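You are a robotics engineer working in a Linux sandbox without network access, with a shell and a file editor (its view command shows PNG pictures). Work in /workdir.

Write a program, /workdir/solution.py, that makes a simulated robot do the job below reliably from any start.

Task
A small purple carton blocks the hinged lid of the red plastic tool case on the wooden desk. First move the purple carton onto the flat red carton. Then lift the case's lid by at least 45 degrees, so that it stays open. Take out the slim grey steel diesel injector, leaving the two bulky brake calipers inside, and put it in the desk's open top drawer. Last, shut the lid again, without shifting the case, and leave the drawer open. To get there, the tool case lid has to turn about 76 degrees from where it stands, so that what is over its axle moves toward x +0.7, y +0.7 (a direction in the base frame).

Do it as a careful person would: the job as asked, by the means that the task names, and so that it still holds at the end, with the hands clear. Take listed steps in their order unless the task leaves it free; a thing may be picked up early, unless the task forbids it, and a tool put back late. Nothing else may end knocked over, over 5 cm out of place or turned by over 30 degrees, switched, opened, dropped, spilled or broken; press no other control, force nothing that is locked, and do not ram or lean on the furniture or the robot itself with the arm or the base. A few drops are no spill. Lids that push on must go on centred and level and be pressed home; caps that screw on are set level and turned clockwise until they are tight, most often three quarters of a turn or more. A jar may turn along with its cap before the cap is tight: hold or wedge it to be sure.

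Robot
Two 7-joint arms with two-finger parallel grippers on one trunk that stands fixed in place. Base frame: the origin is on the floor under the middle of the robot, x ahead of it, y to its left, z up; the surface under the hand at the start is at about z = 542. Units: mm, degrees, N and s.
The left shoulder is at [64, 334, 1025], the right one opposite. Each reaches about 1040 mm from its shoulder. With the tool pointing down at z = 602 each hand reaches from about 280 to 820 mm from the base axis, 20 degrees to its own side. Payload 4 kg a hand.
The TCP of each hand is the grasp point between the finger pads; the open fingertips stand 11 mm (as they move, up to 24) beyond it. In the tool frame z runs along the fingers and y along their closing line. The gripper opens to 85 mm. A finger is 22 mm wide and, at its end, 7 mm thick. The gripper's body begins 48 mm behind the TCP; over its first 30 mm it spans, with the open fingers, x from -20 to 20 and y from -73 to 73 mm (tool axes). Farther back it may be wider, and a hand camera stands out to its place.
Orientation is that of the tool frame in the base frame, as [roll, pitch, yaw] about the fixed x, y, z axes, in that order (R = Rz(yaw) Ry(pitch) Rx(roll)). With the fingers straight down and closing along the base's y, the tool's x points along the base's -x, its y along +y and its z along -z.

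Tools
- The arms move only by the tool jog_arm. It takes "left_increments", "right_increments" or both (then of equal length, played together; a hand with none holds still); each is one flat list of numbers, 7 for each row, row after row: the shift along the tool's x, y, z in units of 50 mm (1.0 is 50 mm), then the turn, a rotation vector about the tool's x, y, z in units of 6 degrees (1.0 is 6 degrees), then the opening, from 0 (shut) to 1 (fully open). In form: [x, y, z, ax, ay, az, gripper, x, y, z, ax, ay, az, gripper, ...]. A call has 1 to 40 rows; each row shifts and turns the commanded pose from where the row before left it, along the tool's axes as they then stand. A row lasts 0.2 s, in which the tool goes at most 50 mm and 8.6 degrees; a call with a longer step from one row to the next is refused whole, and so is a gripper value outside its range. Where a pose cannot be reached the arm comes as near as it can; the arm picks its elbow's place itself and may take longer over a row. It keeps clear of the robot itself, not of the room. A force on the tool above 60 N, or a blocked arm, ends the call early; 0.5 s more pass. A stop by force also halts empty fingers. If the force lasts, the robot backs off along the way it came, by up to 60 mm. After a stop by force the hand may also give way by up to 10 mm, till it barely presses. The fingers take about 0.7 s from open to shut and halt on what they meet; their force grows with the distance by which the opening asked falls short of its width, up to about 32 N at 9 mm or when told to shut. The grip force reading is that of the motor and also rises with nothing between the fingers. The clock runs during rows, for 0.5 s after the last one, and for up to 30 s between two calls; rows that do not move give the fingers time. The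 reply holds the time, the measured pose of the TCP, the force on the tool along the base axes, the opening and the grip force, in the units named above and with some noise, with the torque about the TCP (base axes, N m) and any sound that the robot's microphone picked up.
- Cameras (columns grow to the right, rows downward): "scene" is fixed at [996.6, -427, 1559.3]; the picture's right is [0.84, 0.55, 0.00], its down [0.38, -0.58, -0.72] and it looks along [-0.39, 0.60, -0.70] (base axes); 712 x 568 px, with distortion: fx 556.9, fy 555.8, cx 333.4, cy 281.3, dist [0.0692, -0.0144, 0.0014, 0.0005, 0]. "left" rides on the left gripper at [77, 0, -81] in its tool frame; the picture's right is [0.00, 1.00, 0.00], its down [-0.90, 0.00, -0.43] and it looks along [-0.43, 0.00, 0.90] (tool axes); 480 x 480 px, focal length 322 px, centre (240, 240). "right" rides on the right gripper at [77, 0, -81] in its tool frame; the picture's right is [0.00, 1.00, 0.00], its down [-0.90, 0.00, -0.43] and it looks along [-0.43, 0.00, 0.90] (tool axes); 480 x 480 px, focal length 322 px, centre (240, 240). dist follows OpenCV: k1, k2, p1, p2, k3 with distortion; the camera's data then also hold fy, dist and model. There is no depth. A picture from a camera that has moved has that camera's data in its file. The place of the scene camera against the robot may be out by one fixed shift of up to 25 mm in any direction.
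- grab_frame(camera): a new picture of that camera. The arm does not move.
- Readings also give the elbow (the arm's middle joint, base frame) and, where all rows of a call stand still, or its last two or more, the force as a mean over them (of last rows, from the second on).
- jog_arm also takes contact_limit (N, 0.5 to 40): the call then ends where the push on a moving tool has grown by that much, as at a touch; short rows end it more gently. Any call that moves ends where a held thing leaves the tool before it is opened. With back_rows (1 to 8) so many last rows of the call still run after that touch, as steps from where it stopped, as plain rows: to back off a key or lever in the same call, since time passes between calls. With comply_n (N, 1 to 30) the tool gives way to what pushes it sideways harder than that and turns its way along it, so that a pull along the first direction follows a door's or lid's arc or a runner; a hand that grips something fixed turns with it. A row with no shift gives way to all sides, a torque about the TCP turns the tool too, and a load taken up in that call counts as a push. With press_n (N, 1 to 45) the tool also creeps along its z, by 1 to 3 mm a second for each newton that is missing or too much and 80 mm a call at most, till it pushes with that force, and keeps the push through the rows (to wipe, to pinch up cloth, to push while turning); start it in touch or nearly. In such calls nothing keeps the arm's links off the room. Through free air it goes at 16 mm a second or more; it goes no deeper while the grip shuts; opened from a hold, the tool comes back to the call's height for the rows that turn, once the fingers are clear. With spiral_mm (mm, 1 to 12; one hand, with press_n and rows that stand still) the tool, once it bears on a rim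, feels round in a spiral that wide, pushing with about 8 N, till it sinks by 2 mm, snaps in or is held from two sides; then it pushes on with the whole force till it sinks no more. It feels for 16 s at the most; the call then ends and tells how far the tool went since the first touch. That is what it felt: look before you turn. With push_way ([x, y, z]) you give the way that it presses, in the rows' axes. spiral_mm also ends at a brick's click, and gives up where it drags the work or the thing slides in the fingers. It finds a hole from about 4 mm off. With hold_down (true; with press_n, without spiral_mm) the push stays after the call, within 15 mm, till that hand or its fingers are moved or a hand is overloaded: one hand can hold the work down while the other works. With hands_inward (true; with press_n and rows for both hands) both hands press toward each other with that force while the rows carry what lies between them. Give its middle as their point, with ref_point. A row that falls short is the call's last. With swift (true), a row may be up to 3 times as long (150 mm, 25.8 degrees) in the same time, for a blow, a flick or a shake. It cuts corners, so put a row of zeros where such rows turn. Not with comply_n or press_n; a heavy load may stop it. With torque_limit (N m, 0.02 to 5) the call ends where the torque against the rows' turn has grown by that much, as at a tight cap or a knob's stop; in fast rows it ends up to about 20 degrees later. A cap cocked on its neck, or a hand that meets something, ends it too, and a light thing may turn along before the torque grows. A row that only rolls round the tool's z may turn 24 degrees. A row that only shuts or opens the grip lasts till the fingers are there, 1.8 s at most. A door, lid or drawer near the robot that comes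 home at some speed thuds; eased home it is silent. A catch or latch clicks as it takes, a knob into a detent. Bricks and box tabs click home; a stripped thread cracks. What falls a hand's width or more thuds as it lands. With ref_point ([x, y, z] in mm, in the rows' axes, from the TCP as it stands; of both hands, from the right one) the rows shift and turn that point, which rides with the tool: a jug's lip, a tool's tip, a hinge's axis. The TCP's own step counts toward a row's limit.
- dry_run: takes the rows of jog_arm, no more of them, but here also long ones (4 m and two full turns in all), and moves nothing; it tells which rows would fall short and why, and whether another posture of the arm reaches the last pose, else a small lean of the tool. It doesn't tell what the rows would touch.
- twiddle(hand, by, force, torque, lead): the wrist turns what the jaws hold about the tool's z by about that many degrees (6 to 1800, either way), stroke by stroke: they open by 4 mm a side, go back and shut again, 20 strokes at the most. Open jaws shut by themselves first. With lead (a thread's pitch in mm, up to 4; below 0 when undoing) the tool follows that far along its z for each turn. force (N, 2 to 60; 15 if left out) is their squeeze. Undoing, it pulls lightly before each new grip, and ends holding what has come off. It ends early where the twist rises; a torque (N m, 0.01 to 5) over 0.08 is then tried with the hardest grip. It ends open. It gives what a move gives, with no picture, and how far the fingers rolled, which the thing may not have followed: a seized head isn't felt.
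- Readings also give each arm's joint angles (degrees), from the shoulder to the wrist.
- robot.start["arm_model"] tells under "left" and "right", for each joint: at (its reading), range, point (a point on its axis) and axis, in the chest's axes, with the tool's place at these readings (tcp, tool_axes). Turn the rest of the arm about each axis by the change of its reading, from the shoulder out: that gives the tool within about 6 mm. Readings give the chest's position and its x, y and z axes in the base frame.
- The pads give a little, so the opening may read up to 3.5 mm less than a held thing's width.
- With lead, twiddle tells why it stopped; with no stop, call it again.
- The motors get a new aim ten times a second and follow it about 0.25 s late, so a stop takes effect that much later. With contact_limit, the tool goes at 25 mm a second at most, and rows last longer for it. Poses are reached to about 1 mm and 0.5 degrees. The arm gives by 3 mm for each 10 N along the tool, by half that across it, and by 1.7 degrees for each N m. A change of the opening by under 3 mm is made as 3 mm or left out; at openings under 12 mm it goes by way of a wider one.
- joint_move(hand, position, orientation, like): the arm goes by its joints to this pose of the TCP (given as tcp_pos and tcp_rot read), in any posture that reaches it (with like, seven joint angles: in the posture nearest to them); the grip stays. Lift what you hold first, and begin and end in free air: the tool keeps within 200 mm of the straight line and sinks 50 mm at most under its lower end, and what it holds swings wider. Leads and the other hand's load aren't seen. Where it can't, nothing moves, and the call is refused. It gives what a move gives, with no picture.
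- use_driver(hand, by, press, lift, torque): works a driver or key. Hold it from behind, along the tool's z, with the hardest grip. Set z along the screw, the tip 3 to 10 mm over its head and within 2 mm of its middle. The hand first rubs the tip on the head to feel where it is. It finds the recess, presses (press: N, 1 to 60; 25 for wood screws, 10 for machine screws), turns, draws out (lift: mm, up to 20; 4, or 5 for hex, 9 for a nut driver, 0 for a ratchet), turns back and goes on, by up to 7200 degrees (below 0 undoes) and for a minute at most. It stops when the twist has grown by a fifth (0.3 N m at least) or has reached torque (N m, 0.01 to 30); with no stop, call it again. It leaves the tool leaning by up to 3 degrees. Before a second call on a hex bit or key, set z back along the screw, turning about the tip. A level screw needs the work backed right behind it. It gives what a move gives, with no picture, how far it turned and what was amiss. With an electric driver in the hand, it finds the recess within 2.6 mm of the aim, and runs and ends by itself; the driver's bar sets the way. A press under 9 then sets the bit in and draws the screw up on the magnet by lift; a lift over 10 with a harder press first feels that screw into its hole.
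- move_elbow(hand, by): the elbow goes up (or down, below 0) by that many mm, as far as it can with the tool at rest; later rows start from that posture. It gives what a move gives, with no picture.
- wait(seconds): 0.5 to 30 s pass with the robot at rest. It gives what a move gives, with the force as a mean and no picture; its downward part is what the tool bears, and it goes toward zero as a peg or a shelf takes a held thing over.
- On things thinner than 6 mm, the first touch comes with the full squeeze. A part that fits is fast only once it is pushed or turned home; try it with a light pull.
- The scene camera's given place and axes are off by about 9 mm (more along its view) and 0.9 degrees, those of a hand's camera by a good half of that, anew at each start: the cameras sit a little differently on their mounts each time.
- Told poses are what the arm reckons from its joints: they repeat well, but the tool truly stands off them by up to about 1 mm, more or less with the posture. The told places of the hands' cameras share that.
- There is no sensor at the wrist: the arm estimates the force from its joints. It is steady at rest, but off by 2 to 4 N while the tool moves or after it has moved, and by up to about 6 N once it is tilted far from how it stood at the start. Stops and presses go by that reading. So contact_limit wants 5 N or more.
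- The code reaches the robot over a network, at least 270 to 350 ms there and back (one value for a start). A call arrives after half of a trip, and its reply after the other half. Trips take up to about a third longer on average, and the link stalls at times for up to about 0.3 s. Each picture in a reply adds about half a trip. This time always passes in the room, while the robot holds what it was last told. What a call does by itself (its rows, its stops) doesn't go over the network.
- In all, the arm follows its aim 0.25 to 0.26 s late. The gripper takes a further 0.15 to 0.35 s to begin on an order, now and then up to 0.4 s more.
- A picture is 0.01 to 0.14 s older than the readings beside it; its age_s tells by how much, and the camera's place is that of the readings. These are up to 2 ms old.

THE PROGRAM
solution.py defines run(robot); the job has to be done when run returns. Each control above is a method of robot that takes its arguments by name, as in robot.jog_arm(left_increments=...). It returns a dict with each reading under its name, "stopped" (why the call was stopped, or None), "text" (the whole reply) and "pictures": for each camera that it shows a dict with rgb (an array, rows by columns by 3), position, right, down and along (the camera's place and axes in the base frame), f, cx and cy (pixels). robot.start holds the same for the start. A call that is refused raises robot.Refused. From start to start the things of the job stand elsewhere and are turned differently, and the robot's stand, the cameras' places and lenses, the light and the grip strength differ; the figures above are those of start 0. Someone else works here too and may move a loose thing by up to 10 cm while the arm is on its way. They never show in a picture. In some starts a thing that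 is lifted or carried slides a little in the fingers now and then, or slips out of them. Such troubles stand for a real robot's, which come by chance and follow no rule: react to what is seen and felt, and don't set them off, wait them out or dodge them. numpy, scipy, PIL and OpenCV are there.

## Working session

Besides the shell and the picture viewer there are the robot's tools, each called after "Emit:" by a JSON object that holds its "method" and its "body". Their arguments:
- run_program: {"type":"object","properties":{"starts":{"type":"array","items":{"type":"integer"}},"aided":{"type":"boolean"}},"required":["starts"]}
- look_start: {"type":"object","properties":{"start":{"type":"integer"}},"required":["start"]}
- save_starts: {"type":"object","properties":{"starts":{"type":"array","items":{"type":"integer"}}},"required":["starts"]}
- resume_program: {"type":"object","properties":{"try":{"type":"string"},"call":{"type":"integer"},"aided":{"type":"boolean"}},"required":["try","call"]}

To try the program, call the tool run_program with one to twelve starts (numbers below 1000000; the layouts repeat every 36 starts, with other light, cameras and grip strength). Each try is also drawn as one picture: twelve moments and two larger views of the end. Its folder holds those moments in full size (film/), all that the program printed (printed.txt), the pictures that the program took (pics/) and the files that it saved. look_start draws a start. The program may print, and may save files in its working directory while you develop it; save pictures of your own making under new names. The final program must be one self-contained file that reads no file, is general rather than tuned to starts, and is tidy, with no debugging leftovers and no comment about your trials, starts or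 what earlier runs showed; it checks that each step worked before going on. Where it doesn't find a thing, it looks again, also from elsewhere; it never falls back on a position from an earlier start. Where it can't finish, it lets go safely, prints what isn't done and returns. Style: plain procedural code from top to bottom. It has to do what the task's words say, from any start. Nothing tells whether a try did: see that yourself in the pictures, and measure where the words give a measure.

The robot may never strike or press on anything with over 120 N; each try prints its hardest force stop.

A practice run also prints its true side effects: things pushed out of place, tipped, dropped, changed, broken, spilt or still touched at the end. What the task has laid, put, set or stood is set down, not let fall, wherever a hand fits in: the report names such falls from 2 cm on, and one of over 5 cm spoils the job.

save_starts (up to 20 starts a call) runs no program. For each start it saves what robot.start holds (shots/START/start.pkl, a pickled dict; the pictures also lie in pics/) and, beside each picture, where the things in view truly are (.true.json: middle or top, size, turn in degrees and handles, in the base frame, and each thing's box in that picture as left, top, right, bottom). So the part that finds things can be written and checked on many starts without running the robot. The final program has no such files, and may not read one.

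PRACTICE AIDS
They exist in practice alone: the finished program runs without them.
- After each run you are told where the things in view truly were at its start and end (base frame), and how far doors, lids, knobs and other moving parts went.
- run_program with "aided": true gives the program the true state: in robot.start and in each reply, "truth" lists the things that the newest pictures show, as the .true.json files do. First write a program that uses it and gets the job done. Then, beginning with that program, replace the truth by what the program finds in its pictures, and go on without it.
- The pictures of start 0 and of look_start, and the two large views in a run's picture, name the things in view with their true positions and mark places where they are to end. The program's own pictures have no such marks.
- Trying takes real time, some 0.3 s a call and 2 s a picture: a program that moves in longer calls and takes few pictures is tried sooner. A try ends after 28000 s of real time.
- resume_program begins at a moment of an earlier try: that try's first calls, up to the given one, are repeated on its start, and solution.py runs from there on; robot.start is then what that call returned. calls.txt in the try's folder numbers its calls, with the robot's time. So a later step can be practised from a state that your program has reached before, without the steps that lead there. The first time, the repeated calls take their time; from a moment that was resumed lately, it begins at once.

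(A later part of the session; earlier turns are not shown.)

```bash
cd /workdir && sed -n 1,330p src/p3_task.py
```

```text
# ---------------------------------------------------------------- looking for things

def calibrate(job, hand):
    """Learn how the hand's camera sits, and the case's exact place, from three rolled views of it."""
    if hand in job.mounts:
        return
    middle = placed(job.case, (-CASE_DEPTH / 2, 0, 20 + job.lid))
    for distance in (300.0, 380.0):
        options = []
        for off, tilt, farther in product(range(-75, 31, 15), (30, 40, 50, 60), (0.0, 50.0)):
            axes = tool_axes(bearing(job.case[1][:, 0]) + off, tilt)
            position = middle - (distance + farther + job.lid) * axes[:, 2]
            poses = [(position, axes @ turn(UP, roll)) for roll in (-80.0, 0.0, 80.0)]
            options.append(option(abs(off) / 5 + abs(tilt - 40) + farther / 3, hand, poses))
        plan = best(job, options)
        if plan is None:
            continue
        begin(job, plan)
        views = [picture(job, hand)]
        for pose in plan.poses[1:]:
            move(job, hand, [pose])
            views.append(picture(job, hand))
        if fit_mount(job, hand, views):
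            return
    raise Unfinished("the tool case cannot be measured")


def survey(job):
    """Find the desk, its drawer and the case from where the hands are, then measure them from nearer by."""
    poses = {hand: pose_now(job, hand) for hand in HANDS}
    for axis, angle in ((Y, 0.0), (Y, -20.0), (X, -20.0), (X, 20.0), (Y, 15.0)):
        for hand, (position, axes) in poses.items() if angle else ():
            move(job, hand, [(position, turn(axis, angle) @ axes)])
        views = [picture(job, hand) for hand in HANDS]
        job.desk = see_desk(job, views)
        job.drawer_out = job.desk and see_drawer(job, views)
        job.case = job.drawer_out and see_case(job, views)
        if job.case:
            break
        job.desk = None
    else:
        raise Unfinished("the desk with its open drawer and the tool case cannot be found")
    calibrate(job, HANDS[0])
    view = look_at(job, placed(job.desk, (30, -150, DESK_TOP)), 500.0, slant=10.0)
    job.desk = see_desk(job, [view]) or job.desk
    job.drawer_out = see_drawer(job, [view]) or job.drawer_out
    job.red = see_red(job, view)


def search_points(job):
    """Points to look at that cover the case and the desk's working area."""
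    around = [placed(job.desk, (x, y, DESK_TOP)) for x, y in ((130, -150), (80, -450), (380, -200))]
    return [placed(job.case, (-CASE_DEPTH / 2, 0, LID_THICKNESS))] + around


def locate(job, see, name, last_seen):
    """Find a carton where it was last seen, or else anywhere on the desk, and measure it in a view aimed at it."""
    targets = [(last_seen[0], 300.0)] if last_seen else []
    for target, distance in targets + [(point, 420.0) for point in search_points(job)]:
        found = see(job, look_at(job, target, distance))
        if found and np.linalg.norm(found[0] - target) > 100.0:
            found = see(job, look_at(job, found[0], 300.0))
        if found:
            return found
    raise Unfinished(f"the {name} cannot be found")


def measure_lid(job):
    middle = placed(job.case, (-110, 0, 110))
    for aside in (-30.0, 20.0):
        angle = see_lid(job, look_at(job, middle, 480.0, slant=50.0, aside=aside))
        if angle is not None:
            job.lid = angle
            return
    raise Unfinished("the lid cannot be made out")


# ---------------------------------------------------------------- handling loose things

def holds(job, hand):
    return job.now[hand + "_opening"] > job.opening[hand] + 2.0 and job.now[hand + "_finger_force"] > 3.0


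def carried(grasp, foot, spot, swing):
    """The tool's pose that brings a held thing's foot onto the spot, swung about the vertical."""
    return spot + turn(UP, swing) @ (grasp[0] - foot), turn(UP, swing) @ grasp[1]


def swing_between(box, other):
    period = 180.0 if box[2][0] > box[2][1] else 90.0
    return wrapped(bearing(other[1][:, 0]) - bearing(box[1][:, 0]), period)


def same_place(box, other):
    return other is not None and np.linalg.norm(box[0] - other[0]) < 8.0 and abs(swing_between(box, other)) < 12.0


def set_down(job, hand, opening):
    """Lower what is held until a second touch confirms that it stands, then open the fingers."""
    for _ in range(8):
        pose = pose_now(job, hand)
        if not holds(job, hand):
            break
        if feel(job, hand, shifted(pose, -55.0)) and pose[0][2] - pose_now(job, hand)[0][2] < 3.0:
            break
    set_grip(job, hand, opening)


def pick(job, plan, box, see):
    """Close in on a thing, checking that it stays put, then grip and lift it. True if it is held."""
    hand, (gate, hover, grasp, lifted) = plan.hand, plan.poses
    calibrate(job, hand)
    begin(job, plan)
    move(job, hand, [hover], step=20.0)
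    seen = see(job, picture(job, hand), box)
    if same_place(box, seen):
        hover, grasp = (carried(pose, box[0], seen[0], swing_between(box, seen)) for pose in (hover, grasp))
        blocked = move(job, hand, [hover, grasp], step=5.0, contact_limit=8.0)
        if not blocked and same_place(seen, see(job, picture(job, hand), seen)):
            set_grip(job, hand, plan.grip)
            if holds(job, hand) and plan.widths[0] < job.now[hand + "_opening"] < plan.widths[1]:
                if not move(job, hand, [lifted], step=12.0) and holds(job, hand):
                    return True
            set_down(job, hand, plan.opening)
    move(job, hand, [hover, gate], step=20.0)
    return False


def carry(job, hand, poses):
    """Take a held thing through the poses, higher up once it hangs low in the fingers. False if it is lost."""
    sag = 0.0
    for pose in poses:
        if move(job, hand, [shifted(pose, sag)], step=25.0) and holds(job, hand):
            sag = 50.0
            move(job, hand, [shifted(pose_now(job, hand), sag), shifted(pose, sag)], step=20.0)
        if not holds(job, hand):
            return False
    return True


# ---------------------------------------------------------------- the purple carton

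def carton_grasps(job):
    """Grasps across the carton: squarely, or askew so that the jaws turn it, or else by its ends."""
    centre, axes, half = job.purple
    options = []
    for hand, side, skew, tilt in product(HANDS, range(4), (0, -10, 10, -20, 20), range(10, 71, 10)):
        width, length = 2 * half[1 - side % 2], 2 * half[side % 2]
        if width > length and skew:
            continue
        heading = bearing(axes[:, 0]) + 90 * side
        inside = min((JAW_DEPTH - 14 * np.cos(np.radians(tilt))) / np.sin(np.radians(tilt)), length / 2)
        grasp = centre + turn(UP, heading) @ (inside - length / 2, 0, half[2] - 14), tool_axes(heading + skew, tilt)
        lifted = shifted(grasp, LID_TOP + 30 - foot_of(job.purple)[2])
        cost = change_cost(job, hand) + abs(tilt - 20) / 2 + abs(skew) + 1.5 * (width - PURPLE_SIZE[1])
        options.append(option(cost, hand, [shifted(grasp, 35, 80), shifted(grasp, 18, 35), grasp, lifted],
                              widths=(width - 4, width + 4), grip=width - 4.5, skew=skew))
    return options


def carton_deliveries(job, plan, spots):
    """Ways to set the lifted carton on one of the spots; on the lid, lengthwise toward the other arm."""
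    grasp, lifted = plan.poses[2:]
    other = shoulder(job, HANDS[plan.hand == HANDS[0]])
    options = []
    for spot, swing in product(spots, range(-165, 180, 15)):
        down = carried(grasp, foot_of(job.purple), spot, swing)
        cost = abs(swing) / 10
        if spot[2] > HINGE_HEIGHT:
            length = bearing(down[1][:, 1]) + (90 if plan.grip < PURPLE_SIZE[1] else 0)
            cost += abs(wrapped(length - bearing(spot - other), 180)) + np.linalg.norm(spot - other) / 5
        poses = [lifted, shifted(down, lifted[0][2] - down[0][2]), shifted(down, 28), down,
                 shifted(down, 18, 35), shifted(down, 60, 70)]
        options.append(option(cost, plan.hand, poses, spot=spot, swing=swing))
    return options


def plan_carton(job):
    """A grasp and a way onto the red carton, or else to a place on the lid that the other arm reaches."""
    handover = [placed(job.case, (x, y, LID_THICKNESS)) for x in (-195, -150) for y in (-70, 0, 80)]
    for spots in ([top_of(job.red)], handover):
        for plan in islice(workable(job, carton_grasps(job), ("purple",)), 40):
            way = best(job, carton_deliveries(job, plan, spots), ("purple",), plan.last)
            if way:
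                return plan, way
    raise Unfinished("the cartons are out of reach")


def place_carton(job, plan, way):
    """Carry the held carton to its spot and set it down; back it goes if the red carton has been moved."""
    hand, (lifted, above, near, _, *away) = plan.hand, way.poses
    for pose in (above, near):
        if not carry(job, hand, [pose]):
            away = [shifted(pose_now(job, hand), 40, 50)]
            break
        if not red_in_place(job, picture(job, hand)):
            carry(job, hand, [above, lifted])
            away = plan.poses[1::-1]
            break
    else:
        half = job.purple[2]
        job.purple = way.spot + half[2] * UP, turn(UP, way.swing + plan.skew) @ job.purple[1], half
    set_down(job, hand, WIDE)
    move(job, hand, away, step=20.0)


def move_carton(job):
    for _ in range(10):
        job.red = locate(job, see_red, "flat red carton", job.red)
        job.purple = locate(job, see_purple, "purple carton", job.purple)
        if np.linalg.norm(foot_of(job.purple) - top_of(job.red)) < 20.0:
            return
        plan, way = plan_carton(job)
        if pick(job, plan, job.purple, see_purple):
            place_carton(job, plan, way)
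    raise Unfinished("the purple carton does not stay on the red carton")


# ---------------------------------------------------------------- the lid

def hook_pose(job, hook, angle, gap, below=0.0):
    """The open hand, rolled on its side, with its lower fingertip at the lip of the lid at this angle.

    The tip stands `gap` off the lid's front and `below` under the lip.
    """
    part = np.clip(angle / LID_OPEN, 0, 1)
    tilt, lean = (np.interp(part, (0, 1), ends) for ends in (hook.tilts, hook.leans))
    roll = 90.0 if hook.leans[1] < 0 else -90.0
    axes = tool_axes(bearing(job.case[1][:, 0]), tilt) @ turn(UP, roll) @ turn(Y, abs(lean))
    lid = lid_pose(job.case, angle)
    corners = np.array([(x, -np.sign(axes[2, 1]) * WIDE / 2, fingertip_reach(WIDE)) for x in (-11, 11)])
    tip = max(corners @ axes.T, key=lambda corner: corner @ lid[1][:, 0])
    return placed(lid, (-CASE_DEPTH - gap, hook.along, LIP_UNDERSIDE - below)) - tip, axes


def hooks(job):
    """Ways to hold a fingertip under the lip, each with its cost and hand."""
    for hand, low, high, lean, part, along in product(
            HANDS, (45, 55, 62), (52, 62, 70), (-50, -35, -20, -5, 10, 25), (1.0, 0.3), (0.0, 25.0)):
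        cost = change_cost(job, hand) + (62 - low) / 2 + abs(high - 62) / 2 + abs(lean + 10) / 4 + along / 4 - part
        clear = LIP_LENGTH / np.tan(np.radians(low)) + 3.0
        yield cost, hand, SimpleNamespace(tilts=(low, high), leans=(part * lean, lean), along=along, clear=clear)


def open_lid(job):
    for gap, angle in ((5.0, LID_OPEN), (3.0, LID_OPEN + 3), (1.5, LID_OPEN)):
        options = []
        for cost, hand, hook in hooks(job):
            outside = hook_pose(job, hook, 0, 22.0, hook.clear)
            leave = hook_pose(job, hook, angle, 22.0, 25.0)
            poses = [shifted(outside, 50, 20), outside, hook_pose(job, hook, 0, gap, hook.clear)]
            poses += [hook_pose(job, hook, a, gap) for a in np.linspace(0, angle, 6)] + [shifted(leave, 0, 50)]
            options.append(option(cost, hand, poses, hook=hook))
        plan = best(job, options, ("lid",))
        if plan is None:
            raise Unfinished("the lid is out of reach")
        hand, hook = plan.hand, plan.hook
        calibrate(job, hand)
        begin(job, plan)
        move(job, hand, [hook_pose(job, hook, 0, 22.0, hook.clear)], step=15.0)
        feel(job, hand, hook_pose(job, hook, 0, gap, hook.clear))
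        move(job, hand, [hook_pose(job, hook, 4.0, gap)], step=2.0)
        for start, end in zip(np.linspace(4, angle, 5), np.linspace(4, angle, 5)[1:]):
            arc = [hook_pose(job, hook, a, np.interp(a, (40, 70), (gap, gap + 3))) for a in np.linspace(start, end, 7)[1:]]
            if move(job, hand, arc):
                raise Unfinished("the lid is held fast")
        job.lid = angle
        move(job, hand, [hook_pose(job, hook, angle, 22.0, 25.0), plan.poses[-1]], step=15.0)
        measure_lid(job)
        if job.lid > 60.0:
            return
    raise Unfinished("the lid does not stay open")


def lower_lid(job, press):
    """Draw the lid forward by a fingertip pressed on its edge, then let its lip ride down on that finger."""
    top, options = job.lid, []
    for cost, hand, hook in hooks(job):
        near = hook_pose(job, hook, top, 22.0, 14.0)
        outside = hook_pose(job, hook, 0, 22.0, hook.clear)
        poses = [shifted(near, 10, 60), near] + [hook_pose(job, hook, a, 5.0) for a in np.linspace(top + 1, 0, 6)]
        options.append(option(cost, hand, poses + [outside, shifted(outside, 50, 20)], hook=hook))
    plan = best(job, options, ("lid",))
    if plan is None:
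        raise Unfinished("the open lid is out of reach")
    hand, hook = plan.hand, plan.hook
    begin(job, plan)
    move(job, hand, [plan.poses[1]], step=20.0)
    move(job, hand, [hook_pose(job, hook, top, 10.0, 4.0), hook_pose(job, hook, top + 1, 7.0),
                     hook_pose(job, hook, top + 1, -press)], step=3.0)
    stages = np.linspace(top + 1, 6.0, 5)
    for start, end in zip(stages, stages[1:]):
        move(job, hand, [hook_pose(job, hook, a, np.interp(a, (42, 56), (5.0, -press))) for a in np.linspace(start, end, 9)[1:]])
    move(job, hand, [hook_pose(job, hook, 0, 5.0, hook.clear)], step=3.0)
    move(job, hand, plan.poses[-2:], step=15.0)
    measure_lid(job)


def press_lid(job):
    """Press the lid home over its catch. True if its top then lies at the height of a shut lid."""
    spot, options = placed(job.case, (35 - CASE_DEPTH, 0, LID_THICKNESS)), []
    for hand, off, tilt in product(HANDS, range(-75, 31, 15), range(10, 61, 10)):
        axes = tool_axes(bearing(job.case[1][:, 0]) + off, tilt)
        shut = spot - axes @ (-11, 0, fingertip_reach(0)), axes
        options.append(option(change_cost(job, hand) + tilt / 3 + abs(off) / 20, hand, [shifted(shut, 60, 20), shut], 0.0))
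    plan = best(job, options, ("lid",))
    if plan is None:
        raise Unfinished("the lid's top is out of reach")
    hand, (gate, shut) = plan.hand, plan.poses
    begin(job, plan)
    move(job, hand, [shifted(shut, 25)], step=15.0)
    feel(job, hand, shifted(shut, -10), 8.0)
    for force in (15.0, 25.0, 35.0, 45.0):
        if pose_now(job, hand)[0][2] > shut[0][2] + 3.0:
            send_rows(job, hand, np.zeros((6, 6)), press_n=force, push_way=(-UP @ shut[1]).tolist())
    home = pose_now(job, hand)[0][2] <= shut[0][2] + 3.0
    move(job, hand, [gate], step=15.0)
    return home


def shut_lid(job):
    measure_lid(job)
    for press in (4.0, 6.0, 8.0, 10.0):
        if job.lid > 6.0:
            lower_lid(job, press)
        if job.lid <= 6.0:
            home = press_lid(job)
            measure_lid(job)
            if home and job.lid < 1.6:
                return
```

```bash
cd /workdir && sed -n 331,700p src/p3_task.py; cat src/p9_debug.py
```

```text
    raise Unfinished("the lid does not shut")


# ---------------------------------------------------------------- the injector

def injector_grasp(job, injector, grasp, opening, cost):
    """The options of both hands to take the injector in this pose."""
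    poses = [shifted(grasp, 60, 70), shifted(grasp, 30, 35), grasp,
             shifted(grasp, HINGE_HEIGHT + 30 - foot_of(injector)[2])]
    for hand in HANDS:
        aside = wrapped(bearing(grasp[1][:, 0]) - bearing(grasp[0] - shoulder(job, hand)))
        yield option(cost + change_cost(job, hand) + abs(aside) / 10, hand, poses, opening, widths=(14, 33), grip=0.0)


def injector_grasps(job, injector):
    """Grasps as near as may be to the hexagon in the injector's middle; if it lies askew, the jaws turn it."""
    centre, length = injector[0], injector[1][:, 0]
    if abs(length[2]) > 0.95:
        for off, tilt, back in product(range(-180, 180, 15), range(0, 61, 10), (-5.0, 3.0, 11.0)):
            grasp = shifted((centre, tool_axes(bearing(job.case[1][:, 0]) + off, tilt)), back=back)
            yield from injector_grasp(job, injector, grasp, 55.0, abs(tilt - 15) / 2 + back / 2 + abs(wrapped(off, 60)))
        return
    for end, skew, tilt, along in product((0, 180), range(-45, 46, 15), range(-10, 51, 10), (0, -12, 12, -24, 24)):
        if abs(along) + abs(skew) <= 45:
            heading = bearing(length) + end + skew
            tips = turn(UP, heading) @ (tilt / 5, 0, 11 * abs(np.sin(np.radians(tilt))) - 10)
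            grasp = shifted((centre + along * length + tips, tool_axes(heading, tilt)), back=fingertip_reach(20.0))
            yield from injector_grasp(job, injector, grasp, 40.0 + 0.6 * abs(skew), abs(tilt - 15) / 2 + abs(along) + abs(skew))


def drawer_deliveries(job, plan, injector, room):
    grasp, lifted = plan.poses[2:]
    options = []
    for (spot, free), swing in product(room, range(-165, 180, 15)):
        down = carried(grasp, foot_of(injector), spot, swing)
        above = shifted(down, lifted[0][2] - down[0][2])
        poses = [lifted, above, shifted(down, 35), down, shifted(down, 15, 25), shifted(above, 0, 25)]
        options.append(option(abs(swing) / 10 + max(75 - free, 0), plan.hand, poses, 45.0, spot=spot))
    return options


def plan_injector(job, injector, room):
    for plan in islice(workable(job, injector_grasps(job, injector)), 40):
        way = best(job, drawer_deliveries(job, plan, injector, room), (), plan.last)
        if way:
            return plan, way
    raise Unfinished("the injector is out of reach")


def look_in_drawer(job, slant=10.0):
    return look_at(job, placed(job.desk, (-80, -215, DRAWER_FLOOR)), 420.0, slant)


def look_for_injector(job, target, floor, aside):
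    """Look down on a place and, if the injector seems to be there, once more from the side."""
    view = look_at(job, target, 300.0, slant=10.0)
    if floor == CASE_FLOOR:
        job.calipers = see_calipers(job, view)
    if blobs(injector_clue(job, view, floor) > 0, 200):
        return see_injector(job, [view, look_at(job, target, 300.0, slant=30.0, aside=aside)], floor)
    return None


def find_injector(job):
    """Look for the injector in the case, in the drawer, all over the desk, and once more from other sides."""
    inside, before = (placed(job.case, (x, 0, -20)) for x in (-150, -CASE_DEPTH - 50))
    for aside, slant in ((-40.0, 10.0), (40.0, 30.0)):
        found = look_for_injector(job, inside, CASE_FLOOR, aside)
        found = found or see_injector(job, [look_in_drawer(job, slant)], DRAWER_FLOOR)
        for target in [before] + search_points(job)[1:3]:
            found = found or look_for_injector(job, target, DESK_TOP, aside)
        if found:
            return found
    return None


def move_injector(job):
    room = see_drawer_room(job, look_in_drawer(job))
    injector, over_drawer = find_injector(job), False
    for _ in range(10):
        if injector is None and over_drawer:
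            print("The injector left the fingers in the drawer, but it does not show there.")
            return
        if injector is None:
            raise Unfinished("the injector cannot be found")
        if floor_under(job, injector[0]) == DRAWER_FLOOR:
            return
        plan, way = plan_injector(job, injector, room)
        hand = plan.hand
        if pick(job, plan, injector, follow_injector):
            if carry(job, hand, way.poses[1:3]):
                set_down(job, hand, 45.0)
                move(job, hand, way.poses[4:], step=20.0)
            else:
                pose = pose_now(job, hand)
                move(job, hand, [shifted(pose, way.poses[0][0][2] + 20 - pose[0][2])], step=20.0)
        over_drawer = local(job.desk, pose_now(job, hand)[0])[0] < 0
        injector = over_drawer and see_injector(job, [look_in_drawer(job)], DRAWER_FLOOR) or find_injector(job)
    raise Unfinished("the injector does not stay in the fingers")


# ---------------------------------------------------------------- the job

def put_hands_away(job):
    for hand in HANDS:
        rest(job, hand)


def let_go(job):
    """Set down whatever a hand holds, and draw a hand that is down at the work clear of it."""
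    for hand in HANDS:
        if holds(job, hand):
            set_down(job, hand, min(job.now[hand + "_opening"] + 20.0, WIDE))
        pose = pose_now(job, hand)
        if hand not in job.resting and pose[0][2] < LID_TOP + CASE_DEPTH + 50:
            move(job, hand, [shifted(pose, 20, 60)], step=5.0, contact_limit=15.0)


def run(robot):
    start = robot.start
    job = SimpleNamespace(
        robot=robot, now=start, chest=(np.array(start["chest position"]), np.array(start["chest axes"]).T),
        arms={hand: {key: np.array(value) for key, value in start["arm_model"][hand].items()} for hand in HANDS},
        opening=dict.fromkeys(HANDS, WIDE), resting=set(), mounts={},
        desk=None, drawer_out=None, case=None, lid=0.0, purple=None, red=None, calipers=[])
    steps = [(survey, "finding the desk and the tool case"),
             (move_carton, "moving the purple carton onto the red one"),
             (open_lid, "opening the lid"),
             (move_injector, "putting the injector in the drawer"),
             (shut_lid, "shutting the lid"),
             (put_hands_away, "putting the hands away")]
    setbacks = 0
    while steps and setbacks < 3:
        try:
            steps[0][0](job)
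            steps.pop(0)
        except (Unfinished, robot.Refused) as reason:
            print(f"Trouble while {steps[0][1]}: {reason}.")
            setbacks += 1
            let_go(job)
    print("Not done: " + "; ".join(name for _, name in steps) + "." if steps else "The job is done.")


# ---- development wrapper
import sys as _sys, pickle as _pickle, time as _time
_run=run
_DROP=False
_tr={}
def _wrap(name,thing):
    f=globals()[name]
    def g(job,*a,**k):
        r=f(job,*a,**k);t=_tr.get(thing)
        if name=='see_lid': print('V lid',r and round(r,1),t and t['now'])
        elif name=='fit_mount': print('V mount',r,np.round(job.mounts.get(a[0],0),2),t and np.round(local(job.case,np.array(t['pivot'])),1))
        elif name=='see_drawer': print('V drawer',r and round(r),t and np.round(local(job.desk,np.array(t['top']))+[18,235,-542],1))
        else:
            x=''
            if r and 'injector' in name: x='case %s yaw %d tilt %d'%(local(job.case,r[0]).round(),wrapped(bearing(r[1][:,0])-bearing(job.case[1][:,0]),180),np.degrees(np.arccos(abs(r[1][2,0]))))
            if t and 'injector' in name: x+=' true %s yaw %d tilt %d'%(local(job.case,np.array(t['centre'])).round(),wrapped(t['yaw']+90-bearing(job.case[1][:,0]),180),t.get('tilt',0))
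            print('V',name,r and r[0].round(),'off',r and t and (r[0]-t['centre']).round(1),x)
        return r
    globals()[name]=g
for _a in (('see_lid','tool case lid'),('fit_mount','tool case lid'),('see_drawer','wooden desk top drawer'),('see_purple','box of stem seals'),('see_red','box of piston rings'),('see_injector','diesel injector'),('follow_injector','diesel injector')): _wrap(*_a)
class _Log:
    def __init__(s,r):
        s.r=r;s.start=r.start;s.Refused=r.Refused;s.n=0;s.last=r.start;s.pics=[];s.calls=[];s.t=_time.process_time()
    def __getattr__(s,name):
        f=getattr(s.r,name)
        def g(**kw):
            st=[];fr=_sys._getframe(1);job=None
            while fr and fr.f_code.co_name!='run':
                st.append('%s:%d'%(fr.f_code.co_name,fr.f_lineno));job=job or fr.f_locals.get('job');fr=fr.f_back
            s.n+=1
            try: r=f(**kw)
            except s.Refused as e:
                print(s.n,name,st[::-1],'REFUSED',e);raise
            tag='>'.join(x for x in st[::-1] if x.split(':')[0] not in('send_rows','move','picture','travel','<listcomp>'))
            if name=='grab_frame':
                p=dict(r['pictures'][kw['camera']]);p['png']=cv2.imencode('.png',p.pop('rgb'))[1]
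                p.update(hand=kw['camera'],n=s.n,tag=tag,truth=r.get('truth'),now={k:v for k,v in s.last.items() if k not in('pictures','truth','arm_model')},
                         job={k:(type(v)(v) if isinstance(v,(dict,set)) else v) for k,v in vars(job).items() if k not in('robot','now','arms')})
                _tr.clear();_tr.update({t['name']:t for t in r.get('truth') or [] if t['name']!='wooden desk top drawer' or 'top' in t})
                s.pics.append(p);print(s.n,'pic',kw['camera'],tag)
            else:
                h=kw.get('hand') or next((k.split('_')[0] for k in kw if k.endswith('_increments')),'right')
                ex=''
                q=np.array(r[h+'_joint angles'])
                if name=='joint_move': ex='dq %.1f'%np.abs(q-kw['like']).max()
                elif name=='jog_arm':
                    p,R=pose_now(job,h);qq=joints_now(job,h)
                    for row in np.reshape(kw[h+'_increments'],(-1,7)):
                        p=p+R@row[:3]*50;R=R@turn(row[3:6],6.);qq=solve(job,h,qq,(p,R)) if qq is not None else None
                    ex='err %.1f dq %s'%(np.linalg.norm(p-r[h+'_tcp_pos']),'-' if qq is None else '%.1f'%np.abs(q-qq).max())
                s.last=r
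                print(s.n,'t%.0f'%r['clock'],name[:3],h[0],tag,np.round(r[h+'_tcp_pos']).astype(int),'F',np.round(r[h+'_force'],1),'o',r[h+'_opening'],r[h+'_finger_force'],ex,*[l for l in r['text'].split('\n') if 'heard' in l],('STOP '+r['stopped']) if r['stopped'] else '')
            return r
        return g
def run(robot):
    L=_Log(robot)
    try: _run(L)
    finally:
        st={k:v for k,v in robot.start.items()}
        _pickle.dump((st,L.pics),open('log.pkl','wb'));print('cpu %.0f'%(_time.process_time()-L.t));print(' '*3000)
```

Emit:
{"method": "run_program", "body": {"starts": [47,2,28], "aided": true}}

```text
start 47: the program ran to its end; ended at 317 s after 122 calls; force stops 0; side effects: none; picture: runs/013_start47/film.png
truly, at the start (base frame, mm): box of stem seals middle [774.0, 113.0, 864.0], turned 91.0 degrees; box of piston rings middle [603.0, 275.0, 757.0], turned -144.0 degrees; tool case lid middle [894.0, 116.0, 830.0], turned to -0.0 degrees (shut 0.0, open 105.0); wooden desk top drawer top [531.0, 45.0, 542.0], turned -45.0 degrees; can of copper grease middle [240.0, 549.0, 1249.0], turned -44.0 degrees; brake caliper middle [356.0, 454.0, 957.0], turned -45.0 degrees; brake caliper middle [249.0, 560.0, 957.0], turned -44.0 degrees
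truly, at the end (base frame, mm): box of stem seals middle [605.0, 278.0, 800.0], turned 81.0 degrees; box of piston rings middle [603.0, 275.0, 757.0], turned -144.0 degrees; tool case lid middle [894.0, 116.0, 830.0], turned to -0.0 degrees (shut 0.0, open 105.0); diesel injector middle [467.0, 54.0, 582.0], turned 15.0 degrees; wooden desk top drawer top [531.0, 45.0, 542.0], turned -45.0 degrees; can of copper grease middle [240.0, 549.0, 1249.0], turned -44.0 degrees; can of copper grease middle [176.0, 612.0, 1249.0], turned -43.0 degrees
truly, parts that move: tool case lid turns from 0 (shut) to 105 (open) degrees: -0 at the start, -0 to 76.4 on the way, -0 at the end; wooden desk top drawer slides from 0 (shut) to 332 (open) mm: 260 at the start, 260 to 260 on the way, 260 at the end; wooden desk bottom drawer slides from 0 (shut) to 332 (open) mm: 0 at the start, 0 to 0 on the way, 0 at the end

start 2: the program ran to its end; ended at 324 s after 118 calls; force stops 0; side effects: none; picture: runs/013_start2/film.png
truly, at the start (base frame, mm): box of stem seals middle [794.0, -617.0, 864.0], turned -30.0 degrees; box of piston rings middle [654.0, -229.0, 757.0], turned 61.0 degrees; tool case lid middle [760.0, -550.0, 830.0], turned to -0.0 degrees (shut 0.0, open 105.0); wooden desk top drawer top [458.0, -344.0, 542.0], turned -90.0 degrees; brake caliper middle [622.0, 69.0, 957.0], turned -90.0 degrees; can of copper grease middle [608.0, 218.0, 1249.0], turned -89.0 degrees; brake caliper middle [622.0, 220.0, 957.0], turned -89.0 degrees
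truly, at the end (base frame, mm): box of stem seals middle [653.0, -228.0, 800.0], turned -30.0 degrees; box of piston rings middle [654.0, -229.0, 757.0], turned 61.0 degrees; tool case lid middle [760.0, -550.0, 830.0], turned to -0.0 degrees (shut 0.0, open 105.0); diesel injector middle [389.0, -271.0, 582.0], turned -45.0 degrees; wooden desk top drawer top [458.0, -344.0, 542.0], turned -90.0 degrees; can of copper grease middle [608.0, 218.0, 1249.0], turned -89.0 degrees; can of copper grease middle [607.0, 308.0, 1249.0], turned -88.0 degrees
truly, parts that move: tool case lid turns from 0 (shut) to 105 (open) degrees: -0 at the start, -0 to 77.5 on the way, -0 at the end; second spray bottle trigger turns from 0 (shut) to 20 (open) degrees: -0 at the start, -0 to -0 on the way, -0 at the end; wooden desk top drawer slides from 0 (shut) to 332 (open) mm: 260 at the start, 260 to 260 on the way, 260 at the end; wooden desk bottom drawer slides from 0 (shut) to 332 (open) mm: 0 at the start, 0 to 0 on the way, 0 at the end; spray bottle trigger turns from 0 (shut) to 20 (open) degrees: -0 at the start, -0 to -0 on the way, -0 at the end

start 28: the program ran to its end; ended at 299 s after 117 calls; force stops 0; side effects: none; picture: runs/013_start28/film.png
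truly, at the start (base frame, mm): box of stem seals middle [948.0, 337.0, 864.0], turned -169.0 degrees; box of piston rings middle [642.0, 329.0, 757.0], turned 151.0 degrees; tool case lid middle [985.0, 207.0, 830.0], turned to -0.0 degrees (shut 0.0, open 105.0); wooden desk top drawer top [602.0, 115.0, 542.0], turned -45.0 degrees; can of copper grease middle [311.0, 620.0, 1249.0], turned -44.0 degrees; brake caliper middle [427.0, 524.0, 957.0], turned -45.0 degrees; can of copper grease middle [247.0, 682.0, 1249.0], turned -43.0 degrees; brake caliper middle [320.0, 631.0, 957.0], turned -44.0 degrees
truly, at the end (base frame, mm): box of stem seals middle [642.0, 330.0, 800.0], turned -168.0 degrees; box of piston rings middle [642.0, 329.0, 757.0], turned 151.0 degrees; tool case lid middle [985.0, 207.0, 830.0], turned to -0.0 degrees (shut 0.0, open 105.0); diesel injector middle [535.0, 121.0, 582.0], turned 47.0 degrees; wooden desk top drawer top [602.0, 115.0, 542.0], turned -45.0 degrees; can of copper grease middle [311.0, 620.0, 1249.0], turned -44.0 degrees; can of copper grease middle [247.0, 682.0, 1249.0], turned -43.0 degrees; can of copper grease middle [182.0, 745.0, 1249.0], turned -45.0 degrees
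truly, parts that move: tool case lid turns from 0 (shut) to 105 (open) degrees: -0 at the start, -0 to 76.8 on the way, -0 at the end; second spray bottle trigger turns from 0 (shut) to 20 (open) degrees: -0 at the start, -0 to -0 on the way, -0 at the end; wooden desk top drawer slides from 0 (shut) to 332 (open) mm: 260 at the start, 260 to 260 on the way, 260 at the end; wooden desk bottom drawer slides from 0 (shut) to 332 (open) mm: 0 at the start, 0 to 0 on the way, 0 at the end
```

```bash
cd /workdir && for s in 47 2 28; do echo == $s; grep -E "^V |Trouble|done|cpu|heard|STOP" runs/013_start$s/printed.txt | cut -c1-220; done
```

```text
== 47
V drawer 215 [0.4 9.7 0. ]
V mount True [-0.24 -7.    3.11 -0.32 -0.17  0.3 ] [ 1.8 -0.   0. ]
V drawer 212 [ 5.9 -0.9  0. ]
V see_red [601. 273. 758.] off [-2.1 -1.9  0.5] 
V see_red [601. 274. 758.] off [-2.1 -0.8  0.5] 
V see_purple [772. 113. 864.] off [-1.7  0.   0. ] 
V see_purple [773. 113. 864.] off [-1.3 -0.3  0. ] 
V see_purple [772. 112. 864.] off [-1.7 -1.2  0. ] 
V see_purple [772. 112. 864.] off [-1.6 -0.9  0. ] 
30 t62 jog r move_carton:1023>place_carton:1011>set_down:912>feel:347 [600 256 831] F [0.1 1.2 3. ] o 49.1 9.7 err 47.8 dq 7.1 STOP stopped in row 10 (right hand): the force on the tool changed by as much as was asked; t
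31 t64 jog r move_carton:1023>place_carton:1011>set_down:912>feel:347 [600 256 831] F [-0.2  1.   2.7] o 49.1 10.0 err 54.6 dq 7.1 STOP stopped in row 5 (right hand): the force on the tool changed by as much as was asked
V see_red [601. 275. 758.] off [-2.  -0.4  0.5] 
V see_purple [603. 277. 800.] off [-2.2 -0.7  0. ] 
V mount True [ 1.18 -3.34 -4.03 -0.47  0.46 -0.08] [ 0.4 -1.   0. ]
V lid 75.3 75.7
V see_injector [824.  91. 785.] off [-1.5  2.   0.2] case [-194.   31.  -14.] yaw -14 tilt 1 true [-195.   28.  -14.] yaw -89 tilt 0
V follow_injector [823.  89. 785.] off [-2.4 -0.3  0.2] case [-197.   30.  -14.] yaw -14 tilt 1 true [-195.   28.  -14.] yaw -89 tilt 0
V follow_injector [824.  90. 785.] off [-1.3  1.   0.2] case [-195.   30.  -14.] yaw -14 tilt 1 true [-195.   28.  -14.] yaw -89 tilt 0
81 t204 jog r move_injector:1230>set_down:912>feel:347 [468  54 589] F [-0.8  3.2  0.9] o 24.8 22.8 err 30.5 dq 4.3 STOP stopped in row 20 (right hand): the force on the tool changed by as much as was asked; the commande
82 t205 jog r move_injector:1230>set_down:912>feel:347 [468  54 589] F [-0.8  3.7  1.5] o 24.8 22.4 err 55.0 dq 7.8 STOP stopped in row 4 (right hand): the force on the tool changed by as much as was asked; the commanded
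V see_injector [464.  52. 582.] off [-2.5 -2.1  0.1] case [-476.  256. -217.] yaw 32 tilt 0 true [-473.  256. -217.] yaw 60 tilt 0
V lid 75.0 75.7
V lid 1.9 2.5
113 t292 jog l shut_lid:1135>press_lid:1120>feel:347 [827  53 873] F [-0.2 -0.9  0.7] o 0.0 17.1 err 18.2 dq 2.1 STOP stopped in row 18 (left hand): the force on the tool changed by as much as was asked; the commanded po
114 t294 jog l shut_lid:1135>press_lid:1123 [826  52 865] F [-2.8 -1.   9.8] o 0.0 13.1 err 8.7 dq 1.5 heard: click 
V lid 0.0 -0.0
The job is done.
cpu 9
== 2
V drawer 225 [ 4.4 -8.4  0. ]
V mount True [-1.36 -1.15  6.34 -0.41  0.03  0.15] [-0.1 -0.3  0. ]
V drawer 216 [8.  1.8 0. ]
V see_red [ 651. -230.  758.] off [-3.  -0.6  0.5] 
V see_red [ 654. -229.  758.] off [-0.1  0.1  0.5] 
V see_purple [ 793. -617.  864.] off [-0.7  0.5  0. ] 
V see_purple [ 796. -618.  864.] off [ 1.9 -0.7  0. ] 
V see_purple [ 796. -618.  864.] off [ 2.2 -0.7  0. ] 
31 t84 jog r move_carton:1023>place_carton:1011>set_down:912>feel:347 [ 650 -226  810] F [-0.3  1.1  1.6] o 49.1 10.2 err 26.9 dq 3.5 STOP stopped in row 22 (right hand): the force on the tool changed by as much as was a
32 t85 jog r move_carton:1023>place_carton:1011>set_down:912>feel:347 [ 649 -226  810] F [0.6 1.3 1.5] o 49.1 9.1 err 54.3 dq 6.6 STOP stopped in row 4 (right hand): the force on the tool changed by as much as was asked;
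V see_red [ 654. -229.  758.] off [ 0.4 -0.1  0.5] 
V see_purple [ 653. -227.  800.] off [-0.1  1.   0. ] 
V lid 76.2 75.9
V see_injector [ 691. -520.  785.] off [-0.2  0.3  0.2] case [-195.   30.  -14.] yaw -12 tilt 2 true [-195.   29.  -14.] yaw -89 tilt 0
V follow_injector [ 694. -519.  785.] off [2.7 0.7 0.2] case [-192.   30.  -14.] yaw -12 tilt 2 true [-195.   29.  -14.] yaw -89 tilt 0
V follow_injector [ 695. -520.  785.] off [ 4.5 -0.1  0.2] case [-191.   29.  -14.] yaw -12 tilt 2 true [-195.   29.  -14.] yaw -89 tilt 0
76 t204 jog r move_injector:1230>set_down:912>feel:347 [ 392 -274  578] F [ 1.   3.9 -1.2] o 24.8 24.6 err 20.1 dq 3.3 STOP stopped in row 27 (right hand): the force on the tool changed by as much as was asked; the comma
77 t206 jog r move_injector:1230>set_down:912>feel:347 [ 392 -274  578] F [0.7 4.  0. ] o 24.8 24.3 err 55.0 dq 8.6 STOP stopped in row 3 (right hand): the force on the tool changed by as much as was asked; the commanded
V see_injector [ 391. -273.  582.] off [ 1.8 -1.7  0.2] case [-496.  276. -217.] yaw -37 tilt 15 true [-497.  278. -217.] yaw 45 tilt 0
V lid 76.1 75.9
V lid 1.7 2.2
109 t298 jog r shut_lid:1135>press_lid:1120>feel:347 [ 678 -550  865] F [1.8 1.5 0.1] o 0.0 20.0 err 10.3 dq 1.8 heard: click STOP stopped in row 24 (right hand): the force on the tool changed by as much as was asked; th
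V lid 0.0 -0.0
The job is done.
cpu 8
== 28
V drawer 218 [-0.1  0.4  0. ]
V mount True [ 0.49 -4.68  0.18  0.25 -0.06  0.17] [-4.4 -0.9  0. ]
V drawer 216 [ 3.5 -1.2  0. ]
V see_red [640. 330. 758.] off [-1.6  0.7  0.5] 
V see_red [643. 331. 758.] off [0.6 1.8 0.5] 
V see_purple [950. 340. 864.] off [2. 3. 0.] 
V see_purple [951. 340. 864.] off [3.3 2.6 0. ] 
V mount True [-0.23 -1.06 -9.35 -0.5  -0.08 -0.58] [-0.3 -2.7  0. ]
V see_purple [950. 339. 864.] off [1.7 2.3 0. ] 
V see_purple [950. 340. 864.] off [2.  2.6 0. ] 
43 t96 jog l move_carton:1023>place_carton:1011>set_down:912>feel:347 [624 327 811] F [-0.5 -0.4 -0.5] o 49.3 13.4 err 27.8 dq 4.2 STOP stopped in row 22 (left hand): the force on the tool changed by as much as was asked
44 t98 jog l move_carton:1023>place_carton:1011>set_down:912>feel:347 [624 327 811] F [0.4 1.  0.7] o 49.3 12.7 err 54.7 dq 8.4 STOP stopped in row 4 (left hand): the force on the tool changed by as much as was asked; th
V see_red [642. 330. 758.] off [-0.1  1.5  0.5] 
V see_purple [641. 332. 800.] off [-0.9  2.2  0. ] 
V lid 75.7 75.8
V see_injector [915. 180. 785.] off [-0.2  1.   0.1] case [-194.   31.  -14.] yaw -24 tilt 0 true [-195.   30.  -14.] yaw 89 tilt 0
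V follow_injector [916. 181. 785.] off [1.4 1.7 0.1] case [-193.   30.  -14.] yaw -24 tilt 0 true [-195.   30.  -14.] yaw 89 tilt 0
V follow_injector [918. 181. 785.] off [3.1 1.9 0.1] case [-191.   29.  -14.] yaw -24 tilt 0 true [-195.   30.  -14.] yaw 89 tilt 0
81 t200 jog l move_injector:1230>set_down:912>feel:347 [531 122 592] F [ 0.3 -1.   1.9] o 27.5 40.8 err 21.1 dq 3.3 STOP stopped in row 27 (left hand): the force on the tool changed by as much as was asked; the commanded
82 t201 jog l move_injector:1230>set_down:912>feel:347 [531 122 592] F [-0.5 -2.   2.3] o 27.5 41.1 err 55.0 dq 8.1 STOP stopped in row 4 (left hand): the force on the tool changed by as much as was asked; the commanded 
V see_injector [535. 123. 580.] off [ 0.4  2.4 -1.7] case [-499.  264. -219.] yaw 18 tilt 27 true [-501.  262. -217.] yaw -88 tilt 0
V lid 75.6 75.8
V lid 2.0 2.4
109 t279 jog l shut_lid:1135>press_lid:1120>feel:347 [915 144 865] F [-0.8 -1.2  1.1] o 0.0 31.1 err 10.2 dq 0.9 heard: click STOP stopped in row 23 (left hand): the force on the tool changed by as much as was asked; the
V lid 0.0 -0.0
The job is done.
cpu 8
```

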